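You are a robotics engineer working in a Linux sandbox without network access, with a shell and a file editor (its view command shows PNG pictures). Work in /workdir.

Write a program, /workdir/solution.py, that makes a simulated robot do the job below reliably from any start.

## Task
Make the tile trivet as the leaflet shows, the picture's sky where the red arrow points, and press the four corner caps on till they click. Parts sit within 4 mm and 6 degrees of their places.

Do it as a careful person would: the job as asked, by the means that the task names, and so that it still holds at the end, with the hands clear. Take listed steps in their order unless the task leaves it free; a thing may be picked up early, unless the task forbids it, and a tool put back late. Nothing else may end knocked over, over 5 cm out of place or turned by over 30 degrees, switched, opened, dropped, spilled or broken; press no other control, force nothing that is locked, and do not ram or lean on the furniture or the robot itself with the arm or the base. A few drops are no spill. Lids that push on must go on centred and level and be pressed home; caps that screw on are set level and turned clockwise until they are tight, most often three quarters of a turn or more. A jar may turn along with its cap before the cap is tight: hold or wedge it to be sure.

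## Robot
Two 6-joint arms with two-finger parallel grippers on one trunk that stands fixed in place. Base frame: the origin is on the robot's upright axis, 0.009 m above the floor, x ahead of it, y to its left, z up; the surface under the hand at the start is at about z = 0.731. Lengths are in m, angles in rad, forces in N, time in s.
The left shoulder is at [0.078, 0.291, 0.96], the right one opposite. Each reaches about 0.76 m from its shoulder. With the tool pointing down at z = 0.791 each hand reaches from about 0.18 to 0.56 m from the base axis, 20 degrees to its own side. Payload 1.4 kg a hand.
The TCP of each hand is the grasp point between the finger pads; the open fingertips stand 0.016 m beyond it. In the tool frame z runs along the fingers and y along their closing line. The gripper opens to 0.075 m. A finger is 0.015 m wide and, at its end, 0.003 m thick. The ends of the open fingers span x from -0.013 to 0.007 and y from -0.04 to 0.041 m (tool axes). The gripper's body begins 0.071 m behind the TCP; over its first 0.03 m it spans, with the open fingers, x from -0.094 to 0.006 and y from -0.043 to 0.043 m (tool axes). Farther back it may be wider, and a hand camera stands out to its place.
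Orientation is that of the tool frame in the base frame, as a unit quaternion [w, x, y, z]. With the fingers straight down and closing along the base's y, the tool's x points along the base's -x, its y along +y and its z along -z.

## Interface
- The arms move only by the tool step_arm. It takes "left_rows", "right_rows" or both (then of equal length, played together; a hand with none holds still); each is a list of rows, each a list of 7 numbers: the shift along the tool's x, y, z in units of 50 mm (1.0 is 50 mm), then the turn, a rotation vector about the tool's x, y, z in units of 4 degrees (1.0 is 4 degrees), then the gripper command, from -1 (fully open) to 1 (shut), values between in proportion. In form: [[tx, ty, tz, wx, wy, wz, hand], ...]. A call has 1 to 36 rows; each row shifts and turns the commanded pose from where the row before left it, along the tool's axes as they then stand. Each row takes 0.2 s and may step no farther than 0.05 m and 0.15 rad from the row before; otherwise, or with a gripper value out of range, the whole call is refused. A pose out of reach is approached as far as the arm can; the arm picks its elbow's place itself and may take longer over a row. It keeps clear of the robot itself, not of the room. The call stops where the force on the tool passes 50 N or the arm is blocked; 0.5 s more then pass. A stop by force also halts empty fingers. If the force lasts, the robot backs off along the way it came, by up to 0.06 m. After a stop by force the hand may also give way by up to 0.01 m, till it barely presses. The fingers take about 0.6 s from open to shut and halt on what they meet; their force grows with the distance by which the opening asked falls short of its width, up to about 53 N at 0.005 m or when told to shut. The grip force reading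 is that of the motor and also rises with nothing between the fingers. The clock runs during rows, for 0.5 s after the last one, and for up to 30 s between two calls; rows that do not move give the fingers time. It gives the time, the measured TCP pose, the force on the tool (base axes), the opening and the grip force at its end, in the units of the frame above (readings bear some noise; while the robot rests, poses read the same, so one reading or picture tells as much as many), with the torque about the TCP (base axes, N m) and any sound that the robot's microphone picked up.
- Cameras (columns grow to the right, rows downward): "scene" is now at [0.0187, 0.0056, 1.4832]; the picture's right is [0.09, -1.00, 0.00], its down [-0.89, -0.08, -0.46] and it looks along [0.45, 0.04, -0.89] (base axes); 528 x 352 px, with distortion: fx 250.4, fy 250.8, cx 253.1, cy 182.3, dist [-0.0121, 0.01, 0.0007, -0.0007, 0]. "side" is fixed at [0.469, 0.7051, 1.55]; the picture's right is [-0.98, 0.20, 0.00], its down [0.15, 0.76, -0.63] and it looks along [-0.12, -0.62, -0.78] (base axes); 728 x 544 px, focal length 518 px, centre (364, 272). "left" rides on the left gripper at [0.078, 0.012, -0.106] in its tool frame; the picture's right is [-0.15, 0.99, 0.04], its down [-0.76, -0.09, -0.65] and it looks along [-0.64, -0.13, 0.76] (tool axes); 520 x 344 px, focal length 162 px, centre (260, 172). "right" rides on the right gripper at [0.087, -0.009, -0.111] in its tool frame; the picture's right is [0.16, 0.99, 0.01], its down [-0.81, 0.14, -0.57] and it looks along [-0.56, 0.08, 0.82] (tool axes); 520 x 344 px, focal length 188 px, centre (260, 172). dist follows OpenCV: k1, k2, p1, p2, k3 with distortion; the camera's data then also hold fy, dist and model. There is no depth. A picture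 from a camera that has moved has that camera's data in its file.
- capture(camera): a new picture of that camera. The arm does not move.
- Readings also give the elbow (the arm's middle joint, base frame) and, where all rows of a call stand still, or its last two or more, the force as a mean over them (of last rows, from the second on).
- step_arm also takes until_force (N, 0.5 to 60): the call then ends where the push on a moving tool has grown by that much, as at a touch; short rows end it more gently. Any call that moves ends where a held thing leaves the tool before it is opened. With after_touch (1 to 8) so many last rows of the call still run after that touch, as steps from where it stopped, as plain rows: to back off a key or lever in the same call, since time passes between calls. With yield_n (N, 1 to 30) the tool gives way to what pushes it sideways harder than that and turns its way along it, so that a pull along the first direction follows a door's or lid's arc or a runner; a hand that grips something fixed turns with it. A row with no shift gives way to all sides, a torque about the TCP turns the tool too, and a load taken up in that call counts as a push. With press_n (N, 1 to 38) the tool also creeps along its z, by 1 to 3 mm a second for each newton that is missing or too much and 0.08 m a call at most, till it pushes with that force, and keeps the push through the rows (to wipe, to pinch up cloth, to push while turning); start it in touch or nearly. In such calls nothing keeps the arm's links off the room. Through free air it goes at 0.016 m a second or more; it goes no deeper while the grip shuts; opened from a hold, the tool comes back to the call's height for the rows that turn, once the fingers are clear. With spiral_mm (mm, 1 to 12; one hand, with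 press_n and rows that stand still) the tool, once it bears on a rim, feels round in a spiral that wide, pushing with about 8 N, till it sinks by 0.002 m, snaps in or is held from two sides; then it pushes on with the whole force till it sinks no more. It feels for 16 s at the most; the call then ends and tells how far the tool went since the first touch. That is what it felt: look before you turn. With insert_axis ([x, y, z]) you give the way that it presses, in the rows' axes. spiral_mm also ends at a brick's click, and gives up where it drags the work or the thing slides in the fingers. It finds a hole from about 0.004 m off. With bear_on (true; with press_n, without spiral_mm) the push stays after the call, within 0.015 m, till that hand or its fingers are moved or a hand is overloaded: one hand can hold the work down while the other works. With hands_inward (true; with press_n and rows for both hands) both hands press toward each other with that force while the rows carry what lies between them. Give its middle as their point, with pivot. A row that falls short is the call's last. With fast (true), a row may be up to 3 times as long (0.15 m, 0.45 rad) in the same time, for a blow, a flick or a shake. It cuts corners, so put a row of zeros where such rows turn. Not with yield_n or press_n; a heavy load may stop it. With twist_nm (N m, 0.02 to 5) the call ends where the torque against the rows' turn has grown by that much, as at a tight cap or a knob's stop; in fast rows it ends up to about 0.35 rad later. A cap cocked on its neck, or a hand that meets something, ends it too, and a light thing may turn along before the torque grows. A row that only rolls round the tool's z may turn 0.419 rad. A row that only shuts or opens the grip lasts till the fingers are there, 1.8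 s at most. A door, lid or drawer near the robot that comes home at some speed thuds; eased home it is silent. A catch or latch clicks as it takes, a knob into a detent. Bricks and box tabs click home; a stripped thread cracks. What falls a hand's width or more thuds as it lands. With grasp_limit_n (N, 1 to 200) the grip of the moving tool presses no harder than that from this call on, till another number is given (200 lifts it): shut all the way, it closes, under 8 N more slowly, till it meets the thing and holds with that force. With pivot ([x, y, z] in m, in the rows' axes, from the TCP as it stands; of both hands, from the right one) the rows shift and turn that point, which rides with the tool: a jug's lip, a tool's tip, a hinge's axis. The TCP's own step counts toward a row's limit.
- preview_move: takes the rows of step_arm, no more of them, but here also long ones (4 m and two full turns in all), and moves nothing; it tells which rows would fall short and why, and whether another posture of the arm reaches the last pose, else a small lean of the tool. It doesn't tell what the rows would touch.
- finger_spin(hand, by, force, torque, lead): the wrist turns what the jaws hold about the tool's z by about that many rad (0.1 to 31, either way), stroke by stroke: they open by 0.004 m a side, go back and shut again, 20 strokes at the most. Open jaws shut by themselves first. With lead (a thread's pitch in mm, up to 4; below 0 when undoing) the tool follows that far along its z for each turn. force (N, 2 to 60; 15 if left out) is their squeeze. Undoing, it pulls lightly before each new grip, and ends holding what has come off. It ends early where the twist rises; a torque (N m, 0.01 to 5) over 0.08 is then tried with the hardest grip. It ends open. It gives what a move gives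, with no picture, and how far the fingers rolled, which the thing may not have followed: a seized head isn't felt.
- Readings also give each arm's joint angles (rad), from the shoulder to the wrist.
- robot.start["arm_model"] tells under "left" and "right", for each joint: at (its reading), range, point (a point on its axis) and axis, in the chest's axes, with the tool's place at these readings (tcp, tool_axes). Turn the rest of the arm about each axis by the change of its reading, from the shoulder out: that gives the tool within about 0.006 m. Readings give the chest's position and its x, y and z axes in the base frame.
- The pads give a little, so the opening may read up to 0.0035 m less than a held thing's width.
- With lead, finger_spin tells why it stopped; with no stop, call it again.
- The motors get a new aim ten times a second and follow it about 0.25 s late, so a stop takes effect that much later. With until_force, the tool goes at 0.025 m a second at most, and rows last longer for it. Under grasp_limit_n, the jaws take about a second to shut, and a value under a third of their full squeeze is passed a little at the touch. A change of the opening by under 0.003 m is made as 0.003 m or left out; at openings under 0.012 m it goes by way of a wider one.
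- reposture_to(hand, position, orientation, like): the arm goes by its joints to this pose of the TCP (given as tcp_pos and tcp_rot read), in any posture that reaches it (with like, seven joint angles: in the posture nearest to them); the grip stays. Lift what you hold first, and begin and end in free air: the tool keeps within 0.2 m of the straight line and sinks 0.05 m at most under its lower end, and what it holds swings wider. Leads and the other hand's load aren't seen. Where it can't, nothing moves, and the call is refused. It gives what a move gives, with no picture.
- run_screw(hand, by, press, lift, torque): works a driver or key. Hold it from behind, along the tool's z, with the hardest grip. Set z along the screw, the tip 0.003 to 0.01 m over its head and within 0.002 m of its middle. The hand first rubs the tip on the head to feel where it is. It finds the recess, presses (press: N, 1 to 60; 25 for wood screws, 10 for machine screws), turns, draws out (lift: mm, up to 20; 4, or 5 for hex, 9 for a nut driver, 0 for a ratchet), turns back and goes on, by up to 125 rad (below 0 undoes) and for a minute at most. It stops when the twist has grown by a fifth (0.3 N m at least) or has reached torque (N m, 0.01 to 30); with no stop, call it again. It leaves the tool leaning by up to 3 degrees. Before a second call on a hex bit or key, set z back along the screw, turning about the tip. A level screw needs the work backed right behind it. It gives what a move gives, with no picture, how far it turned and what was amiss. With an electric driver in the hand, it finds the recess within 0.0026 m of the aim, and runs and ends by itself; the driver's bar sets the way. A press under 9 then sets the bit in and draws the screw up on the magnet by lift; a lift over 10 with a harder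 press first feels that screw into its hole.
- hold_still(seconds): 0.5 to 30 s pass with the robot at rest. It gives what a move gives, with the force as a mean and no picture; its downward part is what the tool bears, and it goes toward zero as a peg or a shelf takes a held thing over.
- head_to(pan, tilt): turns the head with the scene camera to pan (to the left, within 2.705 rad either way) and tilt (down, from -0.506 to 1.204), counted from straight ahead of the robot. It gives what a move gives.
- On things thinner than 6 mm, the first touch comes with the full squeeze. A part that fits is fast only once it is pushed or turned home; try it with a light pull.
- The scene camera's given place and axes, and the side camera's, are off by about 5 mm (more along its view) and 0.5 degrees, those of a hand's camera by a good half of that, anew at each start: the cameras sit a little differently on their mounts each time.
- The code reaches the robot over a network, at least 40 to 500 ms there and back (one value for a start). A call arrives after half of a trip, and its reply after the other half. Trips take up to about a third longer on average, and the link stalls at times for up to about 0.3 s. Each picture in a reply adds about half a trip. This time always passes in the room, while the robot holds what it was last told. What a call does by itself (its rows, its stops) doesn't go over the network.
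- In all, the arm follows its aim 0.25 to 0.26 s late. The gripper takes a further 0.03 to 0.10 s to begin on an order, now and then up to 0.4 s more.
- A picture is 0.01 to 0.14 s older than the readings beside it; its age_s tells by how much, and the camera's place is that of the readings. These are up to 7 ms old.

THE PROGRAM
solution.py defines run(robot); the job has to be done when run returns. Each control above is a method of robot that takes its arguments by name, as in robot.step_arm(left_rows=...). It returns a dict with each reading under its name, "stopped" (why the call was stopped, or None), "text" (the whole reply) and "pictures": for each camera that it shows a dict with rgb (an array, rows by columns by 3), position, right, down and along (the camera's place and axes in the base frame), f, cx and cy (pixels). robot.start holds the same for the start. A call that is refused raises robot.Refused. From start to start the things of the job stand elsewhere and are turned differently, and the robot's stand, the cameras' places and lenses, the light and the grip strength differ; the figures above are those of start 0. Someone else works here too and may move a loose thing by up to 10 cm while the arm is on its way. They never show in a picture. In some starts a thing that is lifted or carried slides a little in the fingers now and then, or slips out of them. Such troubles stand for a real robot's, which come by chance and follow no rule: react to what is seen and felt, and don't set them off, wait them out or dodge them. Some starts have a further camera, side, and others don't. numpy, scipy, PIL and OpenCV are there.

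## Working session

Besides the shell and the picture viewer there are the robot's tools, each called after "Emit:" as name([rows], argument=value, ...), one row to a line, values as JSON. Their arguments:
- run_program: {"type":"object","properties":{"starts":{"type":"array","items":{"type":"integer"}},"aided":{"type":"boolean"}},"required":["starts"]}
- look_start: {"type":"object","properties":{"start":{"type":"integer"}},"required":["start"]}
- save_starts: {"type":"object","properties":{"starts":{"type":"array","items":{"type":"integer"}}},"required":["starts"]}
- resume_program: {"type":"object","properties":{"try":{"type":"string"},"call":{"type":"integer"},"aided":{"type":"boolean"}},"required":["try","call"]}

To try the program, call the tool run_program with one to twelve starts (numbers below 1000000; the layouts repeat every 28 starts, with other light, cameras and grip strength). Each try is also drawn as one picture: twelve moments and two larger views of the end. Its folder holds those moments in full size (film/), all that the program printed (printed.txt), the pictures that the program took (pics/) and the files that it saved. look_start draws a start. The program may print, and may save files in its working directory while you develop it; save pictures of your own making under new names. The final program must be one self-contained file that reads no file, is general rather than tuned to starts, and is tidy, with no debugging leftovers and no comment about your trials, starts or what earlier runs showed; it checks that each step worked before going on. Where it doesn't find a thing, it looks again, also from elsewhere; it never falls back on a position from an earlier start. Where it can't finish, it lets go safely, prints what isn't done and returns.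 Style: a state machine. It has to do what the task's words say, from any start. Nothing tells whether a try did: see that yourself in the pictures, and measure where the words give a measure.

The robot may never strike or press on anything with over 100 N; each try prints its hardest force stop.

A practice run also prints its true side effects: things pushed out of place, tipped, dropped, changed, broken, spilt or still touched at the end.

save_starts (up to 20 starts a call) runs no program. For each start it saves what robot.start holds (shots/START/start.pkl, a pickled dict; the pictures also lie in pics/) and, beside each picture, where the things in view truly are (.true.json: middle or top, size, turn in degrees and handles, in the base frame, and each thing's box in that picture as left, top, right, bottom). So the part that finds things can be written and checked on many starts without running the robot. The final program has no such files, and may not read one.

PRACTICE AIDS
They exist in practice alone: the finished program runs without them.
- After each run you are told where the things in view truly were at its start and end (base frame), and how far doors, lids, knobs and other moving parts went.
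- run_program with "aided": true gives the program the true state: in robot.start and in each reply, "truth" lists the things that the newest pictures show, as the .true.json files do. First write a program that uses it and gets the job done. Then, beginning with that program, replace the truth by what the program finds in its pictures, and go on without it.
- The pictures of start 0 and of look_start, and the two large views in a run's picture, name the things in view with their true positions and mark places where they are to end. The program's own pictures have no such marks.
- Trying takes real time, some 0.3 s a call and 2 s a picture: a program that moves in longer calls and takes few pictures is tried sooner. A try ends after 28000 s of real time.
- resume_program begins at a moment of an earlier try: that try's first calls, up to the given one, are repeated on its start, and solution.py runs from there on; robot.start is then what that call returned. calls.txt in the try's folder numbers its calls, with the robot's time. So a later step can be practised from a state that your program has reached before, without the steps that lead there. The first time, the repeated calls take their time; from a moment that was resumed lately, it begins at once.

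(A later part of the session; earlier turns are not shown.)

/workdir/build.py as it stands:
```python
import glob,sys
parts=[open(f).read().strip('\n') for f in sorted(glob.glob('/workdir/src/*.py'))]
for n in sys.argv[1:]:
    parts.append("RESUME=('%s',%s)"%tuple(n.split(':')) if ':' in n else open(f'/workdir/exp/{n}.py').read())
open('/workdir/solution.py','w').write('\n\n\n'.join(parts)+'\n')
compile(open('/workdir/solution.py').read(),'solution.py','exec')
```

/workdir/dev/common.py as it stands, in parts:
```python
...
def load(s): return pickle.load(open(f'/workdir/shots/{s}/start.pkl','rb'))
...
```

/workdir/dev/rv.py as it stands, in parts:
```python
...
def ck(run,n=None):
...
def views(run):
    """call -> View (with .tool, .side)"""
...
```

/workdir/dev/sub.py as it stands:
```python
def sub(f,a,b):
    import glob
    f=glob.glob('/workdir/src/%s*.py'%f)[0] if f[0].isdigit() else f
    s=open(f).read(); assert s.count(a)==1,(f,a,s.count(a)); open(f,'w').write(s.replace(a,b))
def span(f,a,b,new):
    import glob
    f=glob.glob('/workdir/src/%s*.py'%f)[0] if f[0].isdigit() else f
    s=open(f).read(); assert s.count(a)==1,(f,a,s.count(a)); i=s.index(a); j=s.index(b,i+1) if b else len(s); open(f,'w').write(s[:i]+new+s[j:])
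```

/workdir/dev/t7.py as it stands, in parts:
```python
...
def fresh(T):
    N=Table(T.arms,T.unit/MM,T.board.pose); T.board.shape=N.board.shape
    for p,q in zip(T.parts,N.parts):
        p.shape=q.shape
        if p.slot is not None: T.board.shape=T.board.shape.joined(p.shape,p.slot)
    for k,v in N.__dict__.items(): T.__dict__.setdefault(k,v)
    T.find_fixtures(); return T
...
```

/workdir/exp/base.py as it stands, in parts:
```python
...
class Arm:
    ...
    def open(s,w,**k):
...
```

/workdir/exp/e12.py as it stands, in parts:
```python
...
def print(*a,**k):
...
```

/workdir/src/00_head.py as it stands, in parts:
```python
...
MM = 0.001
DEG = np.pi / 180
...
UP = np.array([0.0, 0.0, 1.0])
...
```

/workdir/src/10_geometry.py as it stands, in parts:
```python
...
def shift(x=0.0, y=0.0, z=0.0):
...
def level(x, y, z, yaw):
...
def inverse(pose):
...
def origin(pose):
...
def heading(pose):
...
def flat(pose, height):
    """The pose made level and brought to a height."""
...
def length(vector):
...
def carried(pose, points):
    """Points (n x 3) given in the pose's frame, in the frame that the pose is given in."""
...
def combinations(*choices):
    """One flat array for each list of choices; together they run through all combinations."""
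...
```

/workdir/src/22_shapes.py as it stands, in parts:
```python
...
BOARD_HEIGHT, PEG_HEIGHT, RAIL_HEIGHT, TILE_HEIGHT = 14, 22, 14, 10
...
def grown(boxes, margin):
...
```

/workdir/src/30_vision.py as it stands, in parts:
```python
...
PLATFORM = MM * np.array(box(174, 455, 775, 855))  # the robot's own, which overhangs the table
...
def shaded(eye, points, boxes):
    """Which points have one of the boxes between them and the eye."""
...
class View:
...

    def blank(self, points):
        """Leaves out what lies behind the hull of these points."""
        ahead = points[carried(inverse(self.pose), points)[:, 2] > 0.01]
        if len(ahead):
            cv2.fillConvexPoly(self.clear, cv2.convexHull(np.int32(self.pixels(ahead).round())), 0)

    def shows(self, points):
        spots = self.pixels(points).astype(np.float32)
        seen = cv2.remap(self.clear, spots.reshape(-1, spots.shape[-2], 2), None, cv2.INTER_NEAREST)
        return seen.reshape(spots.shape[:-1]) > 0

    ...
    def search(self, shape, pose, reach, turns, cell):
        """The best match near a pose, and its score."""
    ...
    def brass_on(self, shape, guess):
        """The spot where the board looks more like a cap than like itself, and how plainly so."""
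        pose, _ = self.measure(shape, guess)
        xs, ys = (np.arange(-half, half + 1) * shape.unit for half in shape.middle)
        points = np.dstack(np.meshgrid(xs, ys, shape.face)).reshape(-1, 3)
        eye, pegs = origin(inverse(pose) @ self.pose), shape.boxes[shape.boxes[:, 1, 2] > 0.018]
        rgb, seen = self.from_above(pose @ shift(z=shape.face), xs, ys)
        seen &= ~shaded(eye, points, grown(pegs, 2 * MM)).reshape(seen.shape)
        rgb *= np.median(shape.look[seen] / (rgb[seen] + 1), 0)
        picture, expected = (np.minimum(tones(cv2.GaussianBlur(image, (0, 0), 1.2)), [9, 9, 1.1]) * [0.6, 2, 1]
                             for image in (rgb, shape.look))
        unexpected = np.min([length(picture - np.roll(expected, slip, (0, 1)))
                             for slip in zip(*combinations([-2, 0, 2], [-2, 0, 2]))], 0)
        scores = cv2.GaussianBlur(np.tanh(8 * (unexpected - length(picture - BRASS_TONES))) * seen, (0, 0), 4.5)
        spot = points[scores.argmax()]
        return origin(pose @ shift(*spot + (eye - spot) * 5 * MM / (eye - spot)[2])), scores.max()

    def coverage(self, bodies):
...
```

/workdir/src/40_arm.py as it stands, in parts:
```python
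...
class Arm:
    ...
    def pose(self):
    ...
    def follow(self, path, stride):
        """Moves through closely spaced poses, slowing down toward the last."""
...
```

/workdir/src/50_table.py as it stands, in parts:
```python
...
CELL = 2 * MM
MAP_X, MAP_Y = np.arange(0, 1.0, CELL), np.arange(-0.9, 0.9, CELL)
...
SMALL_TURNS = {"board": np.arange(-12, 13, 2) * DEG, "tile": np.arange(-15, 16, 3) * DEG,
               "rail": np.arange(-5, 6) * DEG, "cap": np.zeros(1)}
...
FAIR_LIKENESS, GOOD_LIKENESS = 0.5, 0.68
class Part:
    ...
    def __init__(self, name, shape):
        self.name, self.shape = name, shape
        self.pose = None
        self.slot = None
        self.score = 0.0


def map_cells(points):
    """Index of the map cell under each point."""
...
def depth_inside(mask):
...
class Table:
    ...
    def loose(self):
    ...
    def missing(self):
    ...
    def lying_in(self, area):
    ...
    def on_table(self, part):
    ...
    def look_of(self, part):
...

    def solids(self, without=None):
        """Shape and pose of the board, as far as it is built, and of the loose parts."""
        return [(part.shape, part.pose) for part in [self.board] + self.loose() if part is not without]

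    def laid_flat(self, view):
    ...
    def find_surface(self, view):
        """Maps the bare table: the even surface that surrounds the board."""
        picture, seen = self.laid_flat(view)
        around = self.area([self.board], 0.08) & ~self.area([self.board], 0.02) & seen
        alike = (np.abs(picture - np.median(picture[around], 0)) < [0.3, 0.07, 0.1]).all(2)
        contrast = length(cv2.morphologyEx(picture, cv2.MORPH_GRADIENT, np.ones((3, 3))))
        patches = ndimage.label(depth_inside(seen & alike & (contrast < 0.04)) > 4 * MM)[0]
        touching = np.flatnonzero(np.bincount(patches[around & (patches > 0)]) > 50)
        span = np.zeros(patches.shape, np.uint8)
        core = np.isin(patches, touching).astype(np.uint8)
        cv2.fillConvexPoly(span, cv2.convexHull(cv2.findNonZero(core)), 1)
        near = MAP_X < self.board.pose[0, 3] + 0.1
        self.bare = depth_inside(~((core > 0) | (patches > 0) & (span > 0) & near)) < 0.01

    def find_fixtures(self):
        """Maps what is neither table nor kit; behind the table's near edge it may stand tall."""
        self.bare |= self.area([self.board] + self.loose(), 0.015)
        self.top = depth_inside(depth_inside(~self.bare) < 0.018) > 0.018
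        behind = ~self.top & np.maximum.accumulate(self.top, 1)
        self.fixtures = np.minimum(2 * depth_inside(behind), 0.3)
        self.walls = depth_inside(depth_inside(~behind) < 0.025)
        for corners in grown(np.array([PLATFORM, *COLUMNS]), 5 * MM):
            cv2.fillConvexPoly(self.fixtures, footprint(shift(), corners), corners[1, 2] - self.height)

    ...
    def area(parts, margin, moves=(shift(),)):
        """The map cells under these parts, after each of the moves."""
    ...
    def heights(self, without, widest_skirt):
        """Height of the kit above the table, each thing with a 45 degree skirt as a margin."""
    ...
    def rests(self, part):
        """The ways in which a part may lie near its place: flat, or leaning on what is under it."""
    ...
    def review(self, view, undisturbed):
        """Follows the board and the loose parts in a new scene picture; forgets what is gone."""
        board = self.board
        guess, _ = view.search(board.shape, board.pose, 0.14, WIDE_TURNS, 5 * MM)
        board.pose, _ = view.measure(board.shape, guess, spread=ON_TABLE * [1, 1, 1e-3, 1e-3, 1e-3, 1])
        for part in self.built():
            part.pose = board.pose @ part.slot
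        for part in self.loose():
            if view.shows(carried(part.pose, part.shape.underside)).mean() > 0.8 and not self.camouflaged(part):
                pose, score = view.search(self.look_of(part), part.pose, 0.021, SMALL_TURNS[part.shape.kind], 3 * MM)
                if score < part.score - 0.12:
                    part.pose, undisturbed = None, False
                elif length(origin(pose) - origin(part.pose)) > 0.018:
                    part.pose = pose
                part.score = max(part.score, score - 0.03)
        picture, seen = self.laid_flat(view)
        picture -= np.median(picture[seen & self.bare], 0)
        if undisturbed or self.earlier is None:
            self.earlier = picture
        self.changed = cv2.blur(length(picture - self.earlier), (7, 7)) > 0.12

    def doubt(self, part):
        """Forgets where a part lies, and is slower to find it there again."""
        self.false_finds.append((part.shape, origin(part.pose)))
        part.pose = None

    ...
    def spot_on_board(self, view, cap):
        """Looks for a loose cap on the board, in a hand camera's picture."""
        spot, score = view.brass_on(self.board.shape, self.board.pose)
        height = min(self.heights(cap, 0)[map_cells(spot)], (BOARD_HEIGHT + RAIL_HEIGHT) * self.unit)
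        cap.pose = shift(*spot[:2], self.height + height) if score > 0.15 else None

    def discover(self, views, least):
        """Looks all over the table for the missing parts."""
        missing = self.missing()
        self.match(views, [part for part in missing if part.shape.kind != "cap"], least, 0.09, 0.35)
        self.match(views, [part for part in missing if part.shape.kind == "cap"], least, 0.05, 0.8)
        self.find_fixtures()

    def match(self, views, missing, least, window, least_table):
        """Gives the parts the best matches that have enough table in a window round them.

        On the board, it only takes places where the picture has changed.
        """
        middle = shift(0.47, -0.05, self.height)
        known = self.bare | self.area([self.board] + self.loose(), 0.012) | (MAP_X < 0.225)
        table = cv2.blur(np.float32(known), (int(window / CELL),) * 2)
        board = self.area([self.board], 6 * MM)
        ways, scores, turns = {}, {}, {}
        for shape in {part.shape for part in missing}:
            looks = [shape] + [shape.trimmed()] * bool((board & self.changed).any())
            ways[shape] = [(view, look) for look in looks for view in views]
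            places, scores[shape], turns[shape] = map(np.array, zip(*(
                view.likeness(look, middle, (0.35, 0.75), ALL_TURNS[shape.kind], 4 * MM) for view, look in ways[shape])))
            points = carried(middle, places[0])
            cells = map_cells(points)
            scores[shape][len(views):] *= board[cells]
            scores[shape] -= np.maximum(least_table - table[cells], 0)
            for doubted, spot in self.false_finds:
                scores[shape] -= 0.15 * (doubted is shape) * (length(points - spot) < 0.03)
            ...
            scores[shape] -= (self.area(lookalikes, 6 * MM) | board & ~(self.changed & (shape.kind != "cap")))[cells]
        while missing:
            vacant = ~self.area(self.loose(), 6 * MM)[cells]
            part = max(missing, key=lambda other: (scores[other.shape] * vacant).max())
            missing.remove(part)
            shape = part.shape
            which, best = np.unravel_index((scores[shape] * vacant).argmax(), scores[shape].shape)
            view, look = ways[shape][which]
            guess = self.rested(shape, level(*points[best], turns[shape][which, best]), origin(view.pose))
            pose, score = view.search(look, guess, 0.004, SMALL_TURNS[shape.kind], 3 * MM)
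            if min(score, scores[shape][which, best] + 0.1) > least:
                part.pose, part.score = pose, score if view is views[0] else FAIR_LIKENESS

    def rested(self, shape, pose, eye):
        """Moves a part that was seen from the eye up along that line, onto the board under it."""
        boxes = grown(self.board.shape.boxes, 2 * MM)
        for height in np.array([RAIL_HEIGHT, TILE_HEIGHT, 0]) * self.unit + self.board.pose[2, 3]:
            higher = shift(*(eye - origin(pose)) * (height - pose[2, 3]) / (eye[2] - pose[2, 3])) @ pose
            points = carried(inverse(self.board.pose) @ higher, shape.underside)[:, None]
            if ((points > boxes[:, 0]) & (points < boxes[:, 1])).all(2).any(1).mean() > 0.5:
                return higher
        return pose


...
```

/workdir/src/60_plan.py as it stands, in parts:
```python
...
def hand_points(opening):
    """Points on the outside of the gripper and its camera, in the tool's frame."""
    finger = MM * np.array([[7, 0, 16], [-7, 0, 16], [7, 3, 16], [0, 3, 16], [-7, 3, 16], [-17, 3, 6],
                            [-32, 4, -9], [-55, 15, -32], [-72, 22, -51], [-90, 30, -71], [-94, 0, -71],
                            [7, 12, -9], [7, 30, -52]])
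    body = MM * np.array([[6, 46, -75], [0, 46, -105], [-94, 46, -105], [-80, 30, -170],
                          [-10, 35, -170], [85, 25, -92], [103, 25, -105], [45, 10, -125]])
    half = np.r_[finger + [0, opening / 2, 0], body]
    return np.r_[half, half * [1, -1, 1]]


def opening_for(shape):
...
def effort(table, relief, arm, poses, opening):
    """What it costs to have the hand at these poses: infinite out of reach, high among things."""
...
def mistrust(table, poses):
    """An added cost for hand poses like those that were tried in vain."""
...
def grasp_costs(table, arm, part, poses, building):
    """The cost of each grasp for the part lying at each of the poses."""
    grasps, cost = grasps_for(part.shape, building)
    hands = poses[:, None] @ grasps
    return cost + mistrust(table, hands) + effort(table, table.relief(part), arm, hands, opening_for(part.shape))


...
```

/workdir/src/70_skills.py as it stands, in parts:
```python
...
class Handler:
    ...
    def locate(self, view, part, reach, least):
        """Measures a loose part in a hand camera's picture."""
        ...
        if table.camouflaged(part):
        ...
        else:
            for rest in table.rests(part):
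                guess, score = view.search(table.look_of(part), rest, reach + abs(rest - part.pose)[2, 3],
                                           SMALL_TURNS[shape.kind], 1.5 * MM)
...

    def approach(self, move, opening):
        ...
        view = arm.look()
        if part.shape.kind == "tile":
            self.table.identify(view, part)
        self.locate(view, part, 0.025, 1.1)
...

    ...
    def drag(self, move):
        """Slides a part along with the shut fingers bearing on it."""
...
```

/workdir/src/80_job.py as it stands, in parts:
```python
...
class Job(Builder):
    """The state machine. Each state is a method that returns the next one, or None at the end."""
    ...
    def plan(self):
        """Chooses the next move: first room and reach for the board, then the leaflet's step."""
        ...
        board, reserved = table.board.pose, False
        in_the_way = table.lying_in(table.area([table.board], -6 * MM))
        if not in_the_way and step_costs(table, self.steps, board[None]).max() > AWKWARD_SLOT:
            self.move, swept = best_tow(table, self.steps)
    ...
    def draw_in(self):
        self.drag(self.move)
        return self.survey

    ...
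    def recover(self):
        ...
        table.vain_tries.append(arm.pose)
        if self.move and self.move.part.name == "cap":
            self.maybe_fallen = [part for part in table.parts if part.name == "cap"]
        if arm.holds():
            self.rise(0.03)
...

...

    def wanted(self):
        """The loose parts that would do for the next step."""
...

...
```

View /workdir/v/a.png

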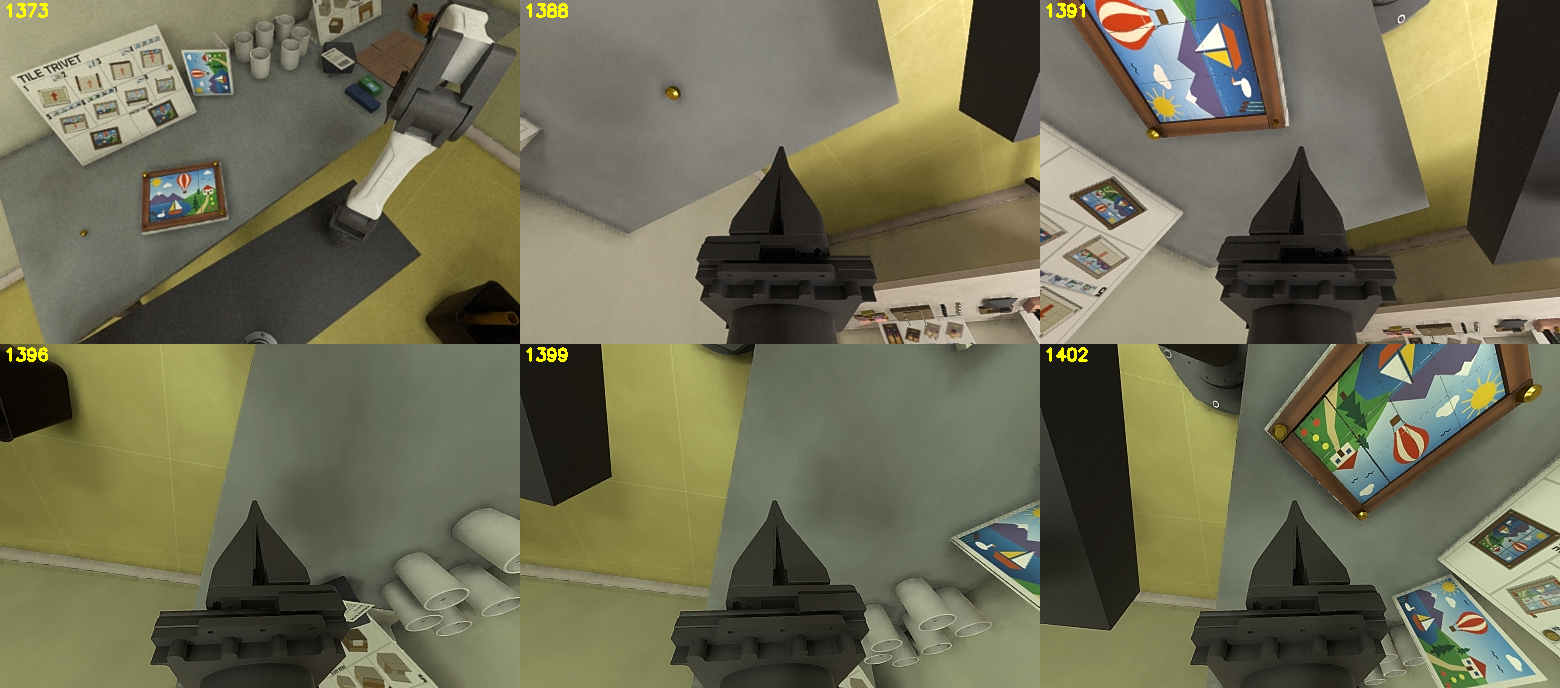

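```bash
cd /workdir/dev && python - <<'EOF'
from sub import *
sub('70','''        if part.shape.kind == "tile":
            self.table.identify''','''        if part.shape.kind == "tile" and self.table.on_table(part):
            self.table.identify''')
# views without the board, for caps
sub('30','''    def shows(self, points):''','''    def without(self, shape, pose):
        """The same view with a thing left out."""
        view = copy.copy(self)
        view.clear = self.clear.copy()
        for corners in grown(shape.boxes, MM):
            view.blank(carried(pose, np.c_[tuple(combinations(*corners.T))]))
        return view

    def shows(self, points):''')
sub('30','''        seen &= ~shaded(eye, points, grown(pegs, 2 * MM)).reshape(seen.shape)
''','''        seen &= ~shaded(eye, points, grown(caps, 3 * MM)).reshape(seen.shape)
''')
sub('30','''        eye, pegs = origin(inverse(pose) @ self.pose), shape.boxes[shape.boxes[:, 1, 2] > 0.018]
''','''        eye, caps = origin(inverse(pose) @ self.pose), shape.boxes[shape.boxes[:, 0, 2] > 0.01]
''')
sub('50','''        self.pose = None
        self.slot = None
''','''        self.pose = self.last_pose = None
        self.slot = None
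''')
sub('50','''    def solids(self, without=None):''','''    def view_for(self, shape, view):
        """The view in which to seek a part on the table; much of the trivet looks like a cap."""
        return view.without(self.board.shape, self.board.pose) if shape.kind == "cap" else view

    def solids(self, without=None):''')
sub('50','''        self.bare |= self.area([self.board] + self.loose(), 0.015)
        self.top = depth_inside(depth_inside(~self.bare) < 0.018) > 0.018
''','''        self.bare |= self.area([self.board] + [part for part in self.loose() if part.score > GOOD_LIKENESS], 0.015)
        self.top = depth_inside(depth_inside(~(self.bare | self.area(self.loose(), 0.015))) < 0.018) > 0.018
''')
sub('50','''                pose, score = view.search(self.look_of(part), part.pose, 0.021, SMALL_TURNS[part.shape.kind], 3 * MM)
                if score < part.score - 0.12:
                    part.pose, undisturbed = None, False
''','''                pose, score = self.view_for(part.shape, view).search(self.look_of(part), part.pose, 0.021,
                                                                     SMALL_TURNS[part.shape.kind], 3 * MM)
                if score < part.score - 0.12:
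                    part.pose, part.last_pose, undisturbed = None, part.pose, False
''')
span('50','    def discover(self, views, least):','    def match(','''    def discover(self, views, least):
        """Looks all over the table for the missing parts, and for better matches of the doubtful ones."""
        sought = self.missing() + [part for part in self.loose() if part.score < least - 0.1]
        self.match(views, [part for part in sought if part.shape.kind != "cap"], least, 0.09, 0.35)
        self.match(views, [part for part in sought if part.shape.kind == "cap"], least, 0.05, 0.8)
        for part in sought:
            if part.pose is None and part.last_pose is not None:
                self.look_under(part)
        self.find_fixtures()

    def look_under(self, part):
        """Takes a vanished part to be where it was, if another has come to lie there."""
        part.pose, part.score = part.last_pose, 0.0
        covers = [other for other in self.lying_in(self.area([part], -3 * MM)) if other is not part]
        part.pose, part.last_pose = (part.pose, None) if covers else (None, part.pose)
        for other in covers:
            other.pose = flat(other.pose, part.pose[2, 3] + 0.6 * part.shape.size[2])

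''')
sub('50','''        known = self.bare | self.area([self.board] + self.loose(), 0.012) | (MAP_X < 0.225)
''','''        known = (self.bare | self.area([self.board] + self.loose(), 0.012)
                 | np.outer(np.abs(MAP_Y) < PLATFORM[1, 1], MAP_X < 0.225))
''')
sub('50','''            ways[shape] = [(view, look) for look in looks for view in views]''','''            ways[shape] = [(self.view_for(shape, view), look) for look in looks for view in views]''')
sub('50','''                part.pose, part.score = pose, score if view is views[0] else FAIR_LIKENESS''','''                part.pose, part.last_pose = pose, None
                part.score = FAIR_LIKENESS if which % len(views) else score''')
sub('70','''            for rest in table.rests(part):
''','''            view = table.view_for(shape, view)
            for rest in table.rests(part):
''')
sub('80','''        in_the_way = table.lying_in(table.area([table.board], -6 * MM))
''','''        in_the_way = ([part for part in table.loose() if not table.on_table(part)]
                      or table.lying_in(table.area([table.board], -6 * MM)))
''')
sub('80','''        self.drag(self.move)
''','''        self.suspect_caps()
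        self.drag(self.move)
''')
sub('80','''        if self.move and self.move.part.name == "cap":
            self.maybe_fallen = [part for part in table.parts if part.name == "cap"]
''','''        self.suspect_caps()
''')
sub('80','''    def wanted(self):''','''    def suspect_caps(self):
        """A cap that is dragged or dropped may fall over, and caps cannot be told apart."""
        if self.move and self.move.part.name == "cap":
            self.maybe_fallen = [part for part in self.table.parts if part.name == "cap"]

    def wanted(self):''')
sub('60','''    """Points on the outside of the gripper and its camera, in the tool's frame."""''','''    """Points on the gripper, its camera and that camera's line of sight, in the tool's frame."""''')
sub('60','''[103, 25, -105], [45, 10, -125]])''','''[103, 25, -105], [45, 10, -125], [16, 2, -8]])''')
sub('60','''    return cost + mistrust(table, hands) + effort(table, table.relief(part), arm, hands, opening_for(part.shape))
''','''    relief = table.relief(part)
    if part.shape.kind == "cap":  # caps drag badly, so a tight grasp is the lesser evil
        relief = np.max([np.minimum(relief, 7 * MM), table.heights(part, CELL), table.fixtures], 0)
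    return cost + mistrust(table, hands) + effort(table, relief, arm, hands, opening_for(part.shape))
''')
s=open('t7.py').read().replace("        p.shape=q.shape\n","        p.shape=q.shape; p.__dict__.setdefault('last_pose',None)\n"); open('t7.py','w').write(s)
EOF
cat > t19.py <<'EOF'
from t7 import *
def job(run,c):
    J=ck(run,c); T=fresh(J['table']); H=Job.__new__(Job); H.__dict__.update(J); H.move=None; return H,T
def tell(H):
    s=H.plan(); m=H.move; print('  plan',s.__name__,m.part.name,round(m.cost,1),m.arm.side,np.round(origin(m.part.pose)/MM),np.round(origin(m.goal)/MM),'tilt',round(np.arcsin(m.grasp[2,0])/DEG))
def where(p,T): return p.name,None if p.pose is None else (np.round((origin(p.pose)-UP*T.height)/MM),np.round(p.pose[2,:2]/DEG),round(float(p.score),2))
if __name__=='__main__':
  for c,v,sh,b in pickle.load(open('s15.pkl','rb')):
    if v.side!='scene': p,s=v.brass_on(sh,b); print(c,np.round(carried(inverse(b),p[None])/MM),round(s,2))
  V=views('028_start6'); H,T=job('028_start6',1402)
  for c in 1380,1391,1402,1405,1421,2148: p,s=V[c].brass_on(T.board.shape,T.board.pose); print(c,np.round(carried(inverse(T.board.pose),p[None])/MM),round(s,2))
  V=views('028_start4'); H,T=job('028_start4',820); T.review(V[840],False); T.discover([V[840]],GOOD_LIKENESS)
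  print([where(p,T) for p in T.parts[5:7]]); tell(H)
  for c in 876,878,892: H.locate(V[c],T.parts[5],.025,1.1); print(where(T.parts[5],T))
  tell(H)
  V=views('028_start7'); H,T=job('028_start7',1313); tell(H); cap=T.loose()[0]
  T.review(V[1329],False); T.discover([V[1329]],GOOD_LIKENESS); print(where(cap,T))
  T.discover([V[c] for c in (1335,1333,1331,1340,1345,1348,1351,1356,1359,1362)],FAIR_LIKENESS); print(where(cap,T)); tell(H)
  H.locate(V[1376],cap,.025,1.1); print(where(cap,T)); tell(H)
EOF
python t19.py
```

```text
1606 [[-92.  46.  18.]] 0.42
1647 [[-92.  46.  18.]] 0.41
1210 [[ 84. -22.  14.]] 0.75
1246 [[ 84. -23.  15.]] 0.74
1329 [[ 85. -28.  15.]] 0.76
1331 [[ 85. -28.  15.]] 0.74
1352 [[-119. -107.   14.]] 0.0
1380 [[116. -89.  16.]] 0.65
1391 [[  24. -115.   15.]] 0.0
1402 [[110. -83.  15.]] 0.65
1405 [[-132. -108.   15.]] 0.0
1421 [[114. -84.  16.]] 0.53
2148 [[116. -87.  16.]] 0.63
[('tile 2 of row 2', (array([ 474., -314.,    6.]), array([0., 0.]), 0.9)), ('tile 3 of row 2', (array([ 452., -318.,    0.]), array([0., 0.]), 0.0))]
  plan move_over tile 2 of row 2 4.5 right [ 474. -314.  750.] [ 380. -360.  743.] tilt 0
('tile 2 of row 2', (array([ 465., -310.,   12.]), array([ 0., -0.]), 0.9))
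('tile 2 of row 2', (array([ 465., -309.,   11.]), array([ 0., -0.]), 0.9))
('tile 2 of row 2', (array([ 466., -311.,   11.]), array([-0.,  0.]), 0.9))
  plan move_over tile 2 of row 2 4.3 right [ 466. -311.  755.] [ 380. -360.  743.] tilt 0
  plan move_over cap 7.0 right [ 482. -177.  744.] [ 460. -200.  744.] tilt -45
('cap', (array([ 518., -178.,    0.]), array([0., 0.]), 0.82))
('cap', (array([ 518., -178.,    0.]), array([0., 0.]), 0.82))
  plan right_cap cap 0.7 right [ 518. -178.  744.] [393.  86. 771.] tilt 10
('cap', (array([ 516., -178.,   -0.]), array([0., 0.]), 0.82))
  plan right_cap cap 0.1 right [ 516. -178.  744.] [393.  86. 771.] tilt -5
```

```bash
cd /workdir/dev && python - <<'EOF'
from sub import *
sub('30','''        spot = points[scores.argmax()]
        return origin(pose @ shift(*spot + (eye - spot) * 5 * MM / (eye - spot)[2])), scores.max()
''','''        return carried(pose, points)[scores.argmax()], scores.max()
''')
sub('30','''    def blank(self, points):''','''    def at_height(self, point, height):
        """Where the line of sight to a point passes a height."""
        sight = point - origin(self.pose)
        return point + sight * (height - point[2]) / sight[2]

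    def blank(self, points):''')
span('50','        height = min(self.heights(cap, 0)','    def discover(','''        rail_top = self.board.pose[2, 3] + RAIL_HEIGHT * self.unit
        under = map_cells(view.at_height(spot, rail_top + 7 * MM))
        floor = min(self.height + self.heights(cap, 0)[under], rail_top)
        cap.pose = shift(*view.at_height(spot, floor + 7 * MM)[:2], floor) if score > 0.15 else None

''')
sub('50','elif length(origin(pose) - origin(part.pose)) > 0.018:','elif score > FAIR_LIKENESS and length(origin(pose) - origin(part.pose)) > 0.018:')
sub('50','turns[shape][which, best]), origin(view.pose))','turns[shape][which, best]), view)')
sub('50','''    def rested(self, shape, pose, eye):
        """Moves a part that was seen from the eye up along that line, onto the board under it."""''','''    def rested(self, shape, pose, view):
        """Moves a part up along the line of sight, onto the board under it."""''')
sub('50','''shift(*(eye - origin(pose)) * (height - pose[2, 3]) / (eye[2] - pose[2, 3])) @ pose''','''level(*view.at_height(origin(pose), height), heading(pose))''')
EOF
cd ..; ./lg 028_start2 300 395 'GAP|STATE move|stir|thread|touch' | tr '\n' ';'; echo; ./lg 028_start2 690 703 'STATE move|travel|go|search|fit tile'; ./lg 028_start2 995 1004 'STATE move|travel|go|search|fit tile';  ./lg 028_start6 205 262 'STATE move [0-9]|travel|search|fit rail|PRINT|FOUND'
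```

```text
310 touch_down;327 GAP right -0.42;330 STATE move 0.27 right long rail [422.1 -462] 75 -> [495.1 -84.4] -88 tilt -0.0;344 thread;348 touch_down;365 GAP right 4.35;374 GAP right 5.08;384 GAP right 5.13;395 GAP right 4.33;
691 go [0.1 1.2 -1.6] left [-1 0 -1.8] [0.4 0.3 0]
694 travel right [396.9 -61.7 948.9] [0.8 0.5 1.4 1.1 -0.4 0.9]
696 go [2 -0.7 -1.3] left [0.5 -2.2 -1.1] [0 0.2 0.2]
697 search tile [0 0 0] 0.95
697 fit tile [0.9 -0.1 0 0 0 0.5] 0.89
697 search tile [-1.5 0 0] 0.94
697 fit tile [-0.1 1 0.2 0 0 0] 0.73
697 search tile [0 0 0] 0.92
697 fit tile [0.1 -0.1 0.4 0 0 1.2] 0.73
697 search tile [0 0 0] 0.83
697 fit tile [-0.1 -0.1 1.1 0 0 0.4] 1.0
697 travel right [200 -560 976] [-1.1 0.3 1.5 1.4 -0.1 0]
699 go [-1.1 -0.9 5.1] left [0.6 0.4 -0.5] [0 0.3 -0.4]
700 STATE move 4.47 left tile 1 of row 2 [594 194] -51 -> [408.2 -12.2] -88 tilt -15.0
700 travel left [590 198.9 811] [-0.2 1.2 0.6 1.1 -0.2 -0.8]
702 go [-2.5 2.1 -2.5] left [1.8 1.7 2.9] [-0.6 -0.3 -0.5]
703 search tile [13.5 10.5 0] 0.87
703 fit tile [0.4 0.1 -0.7 0 0 0.2] 0.79
703 let_go
995 go [0 0 25] left [1 1.2 0.1] [0 -0.1 0.1]
996 search tile [0 0 0] 0.83
996 fit tile [0.2 0.1 0.1 0 0.1 -0.3] 0.95
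996 travel right [200 -560 976] [-1.1 0.3 1.5 1.4 -0.1 0]
998 go [2.4 0.1 0] left [-0.1 -0.9 -1.2] [-0.1 0.1 -0.3]
999 STATE move_over tile 2 of row 3 t=1624 real=1539
999 STATE move 5.91 left tile 2 of row 3 [656.5 368.6] -144 -> [560 360] -90 tilt -30.0
999 travel left [649.6 363.6 811.1] [0.1 1.2 0.7 0.8 0.3 0.4]
1001 go [0.1 0 -2.7] left [0.9 0.4 0.7] [0.1 -0.1 0]
1002 search tile [-15 4.5 -3] 0.92
1002 fit tile [2.4 0 2.2 0 0.1 0.4] 0.61
1003 go [11.2 4.3 -26.8] left [-1.6 0.4 -1] [0 0.1 0.5]
1004 search tile [-12 1.5 3] 0.78
1004 fit tile [-0.1 -0.1 0.2 0 0 0.3] 0.62
1004 let_go
210 travel left [200 560 976] [1.1 0.2 1.6 1.2 0 0.1]
213 STATE move 0.71 left short rail [560.8 360.6] 121 -> [371.3 -116.9] 160 tilt -10.0
213 travel left [549.5 379.7 799.6] [0.1 1 1 0.9 -0.1 -1.1]
216 search rail [-7.5 24 5] 0.14
216 fit rail [0.3 -0.4 0.1 0 0 0.2] 0.16
216 PRINT Setback: the short rail is not where it was seen
218 travel left [200 560 976] [1.1 0.2 1.6 1.2 0 0.1]
221 FOUND 1 0.68 short rail 642,334,0 -52 0.75
221 STATE move 6.82 left short rail [642 334] -52 -> [340 320] 75 tilt -30.0
221 travel left [611.5 373.1 800] [0.2 1.1 0.8 0.8 -0.4 -1]
224 search rail [-4.5 19.5 0] 0.83
224 fit rail [2.4 0.1 -0.8 0 -0.1 -0.2] 0.97
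226 search rail [-10.5 4.5 -1] 0.83
226 fit rail [1.1 -0.7 -1.2 0 0 -0.4] 0.75
226 search rail [-18 6 -1] 0.75
226 fit rail [1.1 -0.3 -0.8 0 0 0.1] 0.66
228 search rail [-7.5 3 -1] 0.83
228 fit rail [0.1 0.1 0.2 0 -0.1 0.4] 0.78
228 search rail [-18 4.5 -1] 0.76
228 fit rail [0.9 -0.5 -0.4 0 0 -0.1] 0.71
228 PRINT Setback: the hand does not get over the short rail
231 travel left [200 560 976] [1.1 0.2 1.6 1.2 0 0.1]
234 FOUND 1 0.68 short rail 642,334,0 -52 0.75
234 STATE move 6.86 left short rail [642 334] -52 -> [340 320] 75 tilt -30.0
234 travel left [611.5 373.1 800] [0.2 1.1 0.8 0.8 -0.4 -1]
237 search rail [-4.5 18 0] 0.83
237 fit rail [2.1 -0.4 -1.2 0 -0.1 -0.1] 0.97
239 search rail [-10.5 6 0] 0.84
239 fit rail [0.8 -0.5 -0.7 0 0 0] 0.73
239 search rail [-18 7.5 -1] 0.76
239 fit rail [0.1 0.3 -0.1 0 0 0] 0.71
239 PRINT Setback: the hand does not get over the short rail
241 travel left [200 560 976] [1.1 0.2 1.6 1.2 0 0.1]
244 STATE move 7.08 left short rail [644.3 336] -51 -> [340 320] 90 tilt -38.0
244 travel left [640.9 340.3 798.8] [0.2 1.2 0.8 0.7 -0.6 -0.9]
247 search rail [-10.5 16.5 -1] 0.87
247 fit rail [0.4 -0.1 -0.2 0 -0.1 0] 0.86
249 search rail [0 6 0] 0.81
249 fit rail [0.6 0.1 -0.2 0 -0.1 0] 0.73
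249 search rail [-13.5 9 -1] 0.79
249 fit rail [0.5 0 -0.3 0 -0.1 0] 0.53
249 PRINT Setback: the hand does not get over the short rail
251 travel left [200 560 976] [1.1 0.2 1.6 1.2 0 0.1]
254 STATE move 7.19 left short rail [644.1 336.8] -51 -> [340 320] 75 tilt -38.0
254 travel left [626.4 358.7 799.2] [0.2 1.1 0.9 0.7 -0.6 -1]
257 search rail [-15 15 -1] 0.86
257 fit rail [1.2 -0.2 -1.1 0 0 0] 0.77
259 search rail [-3 3 -1] 0.81
259 fit rail [2.5 0.1 -1.2 0 -0.1 0.2] 0.86
259 search rail [-18 6 -2] 0.77
259 fit rail [0.4 -0.3 -0.5 0 0.1 0.2] 0.62
261 search rail [-9 1.5 -1] 0.8
261 fit rail [2.2 0.1 -1.1 0 -0.1 0.3] 0.85
261 search rail [-18 3 -2] 0.71
261 fit rail [-0.2 0.3 0.3 0 0 0.2] 0.57
```

```bash
cd /workdir; ./lg 028_start2 0 520 'GAP|STATE move [0-9]|PRINT|FOUND 1 0.68 [ls]' | cut -c1-90| tr '\n' ';'; echo; ./lg 028_start2 344 365 'nudge|offset|grip|fit board|travel'; for r in 4 6 7; do ./lg 028_start$r 0 9999 GAP | cut -d' ' -f3,4 | tr '\n' ';'; echo; done
```

```text
101 GAP right 0.56;117 GAP left 0.58;120 STATE move 4.35 right tile 4 of row 2 [466 -190] 0 -> [420 -260] -90 tilt -0.0;139 STATE move 5.16 right long rail [342.3 -25] -83 -> [420 -460] 75 tilt -0.0;160 STATE move 6.31 right tile 1 of row 1 [572.9 -169.2] -177 -> [540 -480] 180 tilt -20.0;213 STATE move 0.08 right short rail [342 -338] -72 -> [405.8 22.8] 2 tilt -0.0;249 GAP right -0.56;252 STATE move 5.84 left short rail [325.2 264.9] -74 -> [400 80] 180 tilt -0.0;277 STATE move 1.3 right short rail [400.3 79.1] 180 -> [413.7 -197.2] -178 tilt -5.0;327 GAP right -0.42;330 STATE move 0.27 right long rail [422.1 -462] 75 -> [495.1 -84.4] -88 tilt -0.0;365 GAP right 4.35;374 GAP right 5.08;384 GAP right 5.13;395 GAP right 4.33;395 PRINT Setback: the rail does not go all the way down;400 STATE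 move 4.92 right long rail [495.2 -84.8] -88 -> [360 -380] 105 tilt -0.0;428 STATE move 0.27 right long rail [366 -402.9] 105 -> [495.1 -84.3] -88 tilt -0.0;461 GAP right -1.0;464 STATE move 0.8 right tile 1 of row 1 [539.2 -480.1] -180 -> [457.8 -10.5] -88 tilt -10;505 STATE move 5.52 right tile 2 of row 1 [638 -394] 93 -> [520 -500] 60 tilt -30.0;
345 fit board [-0.6 -1.1 0.3 0.3 0 0.4] 0.9
345 offset [0 -2 15.2 -0.1 -0.6 14.8]
345 offset [0 -2 15.2 -0.1 -0.6 14.8]
346 offset [0.5 -0.1 0.5 0.5 0 -0.6]
347 fit board [-0.5 -0.2 0.4 0.3 -0.1 0.1] 0.89
347 offset [-0.8 0 0.1 -0.8 0.1 -0.1]
348 nudge [0 0 -15] -> [0.1 -1.1 -12.7] [-0.3 0.5 0.1] [0.1 -0.5 0.8]
348 offset [0.4 0.2 5.5 0.4 -0.2 7.2]
348 offset [0.4 0.2 5.5 0.4 -0.2 7.2]
348 offset [0.4 0.2 5.5 0.4 -0.2 7.2]
348 offset [0.4 0.2 5.5 0.4 -0.2 7.2]
348 offset [0.4 0.2 5.5 0.4 -0.2 7.2]
348 offset [0.4 0.2 5.5 0.4 -0.2 7.2]
349 nudge [0 0 -8.3] -> [0 0 -0.4] [0 0 0] [-1 -0.1 3.3]
350 nudge [0 0 -2] -> [-0.1 0.4 -0.1] [0 -0.2 -0.1] [0.2 0.4 4.2]
351 grip 25.6 25.5 [1.1 0.3 -4.2]
353 travel right [495.4 -84.9 825.6] [0.6 1 1 1.2 0 1.6]
356 fit board [-0.3 -0.5 0 0.4 0.1 0] 0.8
363 nudge [0 0 -24] -> [3 0 -10.6] [0.5 0.5 0.1] [0.4 -0.2 5.3]
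365 travel right [497.6 -168.9 825.6] [0.4 0.9 1.1 1.1 0 1.2]
right -1.01;left 0.96;right 0.1;right 0.78;left 2.73;
right 1.14;left 5.9;left 0.57;left -0.0;right 2.51;right -0.22;
right 0.54;left 1.6;left -0.89;right 0.52;right -0.97;left 0.52;
```

```bash
cd /workdir/dev && grep -n "\.pose = \|\.pose, .* = " ../src/[5-8]*.py | grep -v "board.pose\|view.pose" | cut -c1-170
```

```text
../src/50_table.py:20:        self.pose = self.last_pose = None
../src/50_table.py:168:                    part.pose, part.last_pose, undisturbed = None, part.pose, False
../src/50_table.py:170:                    part.pose = pose
../src/50_table.py:181:        part.pose = None
../src/50_table.py:191:            part.pose = None
../src/50_table.py:192:            tile.pose, tile.score = pose, FAIR_LIKENESS
../src/50_table.py:201:        cap.pose = shift(*view.at_height(spot, floor + 7 * MM)[:2], floor) if score > 0.15 else None
../src/50_table.py:215:        part.pose, part.score = part.last_pose, 0.0
../src/50_table.py:217:        part.pose, part.last_pose = (part.pose, None) if covers else (None, part.pose)
../src/50_table.py:219:            other.pose = flat(other.pose, part.pose[2, 3] + 0.6 * part.shape.size[2])
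../src/50_table.py:255:                part.pose, part.last_pose = pose, None
../src/70_skills.py:73:                part.pose = pose
../src/70_skills.py:155:        part.pose = flat(arm.pose @ arm.hold, self.table.height)
../src/70_skills.py:192:        part.pose, part.score = flat(shift(*way) @ part.pose, goal[2, 3]), GOOD_LIKENESS
```

```bash
cd /workdir/dev && python - <<'EOF'
from sub import *
sub('50','''        self.pose = self.last_pose = None
        self.slot = None
        self.score = 0.0
''','''        self.pose = self.slot = None
        self.sighting, self.score = None, 0.0  # where, and how well, the scene camera saw it
''')
span('50','                pose, score = self.view_for(part.shape, view).search','        picture, seen = self.laid_flat(view)\n        picture -=','''                undisturbed &= self.follow(self.view_for(part.shape, view), part)
''')
sub('50','''    def doubt(self, part):''','''    def follow(self, view, part):
        """Looks for a part where it was, and tells whether it is still about there."""
        before = part.pose if part.sighting is None else part.sighting
        pose, score = view.search(self.look_of(part), before, 0.021, SMALL_TURNS[part.shape.kind], 3 * MM)
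        if score < part.score - 0.12:
            part.pose = None
        elif score > FAIR_LIKENESS and length(origin(pose) - origin(before)) > 0.018:
            part.pose = part.sighting = pose
        elif score > FAIR_LIKENESS and part.sighting is None:
            part.sighting = pose
        part.score = max(part.score, score - 0.03)
        return part.pose is not None

    def doubt(self, part):''')
sub('50','''        self.false_finds.append((part.shape, origin(part.pose)))
        part.pose = None''','''        self.false_finds.append((part.shape, origin(part.pose)))
        part.pose = part.sighting = None''')
sub('50','''            part.pose = None
            tile.pose, tile.score = pose, FAIR_LIKENESS''','''            part.pose = part.sighting = None
            tile.pose, tile.sighting, tile.score = pose, None, FAIR_LIKENESS''')
sub('50','if part.pose is None and part.last_pose is not None:','if part.pose is None and part.sighting is not None:')
span('50','        part.pose, part.score = part.last_pose, 0.0','    def match(','''        part.pose, part.score = part.sighting, 0.0
        covers = [other for other in self.lying_in(self.area([part], -3 * MM)) if other is not part]
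        for other in covers:
            other.pose = flat(other.pose, part.pose[2, 3] + 0.6 * part.shape.size[2])
        if not covers:
            part.pose = None

''')
sub('50','part.pose, part.last_pose = pose, None','part.pose = part.sighting = pose')
sub('70','        part.score = FAIR_LIKENESS\n','        part.sighting, part.score = None, FAIR_LIKENESS\n')
sub('70','''        part.pose, part.score = flat(shift(*way) @ part.pose, goal[2, 3]), GOOD_LIKENESS
''','''        part.pose = flat(shift(*way) @ part.pose, goal[2, 3])
        part.sighting, part.score = None, GOOD_LIKENESS
''')
s=open('t7.py').read().replace("setdefault('last_pose',None)","setdefault('sighting',p.pose)"); open('t7.py','w').write(s)
EOF
python t19.py | tail -12; cd ..; python build.py rec e12
```

```text
[('tile 2 of row 2', (array([ 474., -314.,    6.]), array([0., 0.]), 0.9)), ('tile 3 of row 2', (array([ 452., -318.,    0.]), array([0., 0.]), 0.0))]
  plan move_over tile 2 of row 2 4.5 right [ 474. -314.  750.] [ 380. -360.  743.] tilt 0
('tile 2 of row 2', (array([ 465., -310.,   12.]), array([ 0., -0.]), 0.9))
('tile 2 of row 2', (array([ 465., -309.,   11.]), array([ 0., -0.]), 0.9))
('tile 2 of row 2', (array([ 466., -311.,   11.]), array([-0.,  0.]), 0.9))
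  plan move_over tile 2 of row 2 4.3 right [ 466. -311.  755.] [ 380. -360.  743.] tilt 0
  plan move_over cap 7.0 right [ 482. -177.  744.] [ 460. -200.  744.] tilt -45
('cap', (array([ 518., -178.,    0.]), array([0., 0.]), 0.82))
('cap', (array([ 518., -178.,    0.]), array([0., 0.]), 0.82))
  plan right_cap cap 0.7 right [ 518. -178.  744.] [393.  86. 771.] tilt 10
('cap', (array([ 516., -178.,   -0.]), array([0., 0.]), 0.82))
  plan right_cap cap 0.1 right [ 516. -178.  744.] [393.  86. 771.] tilt -5
```

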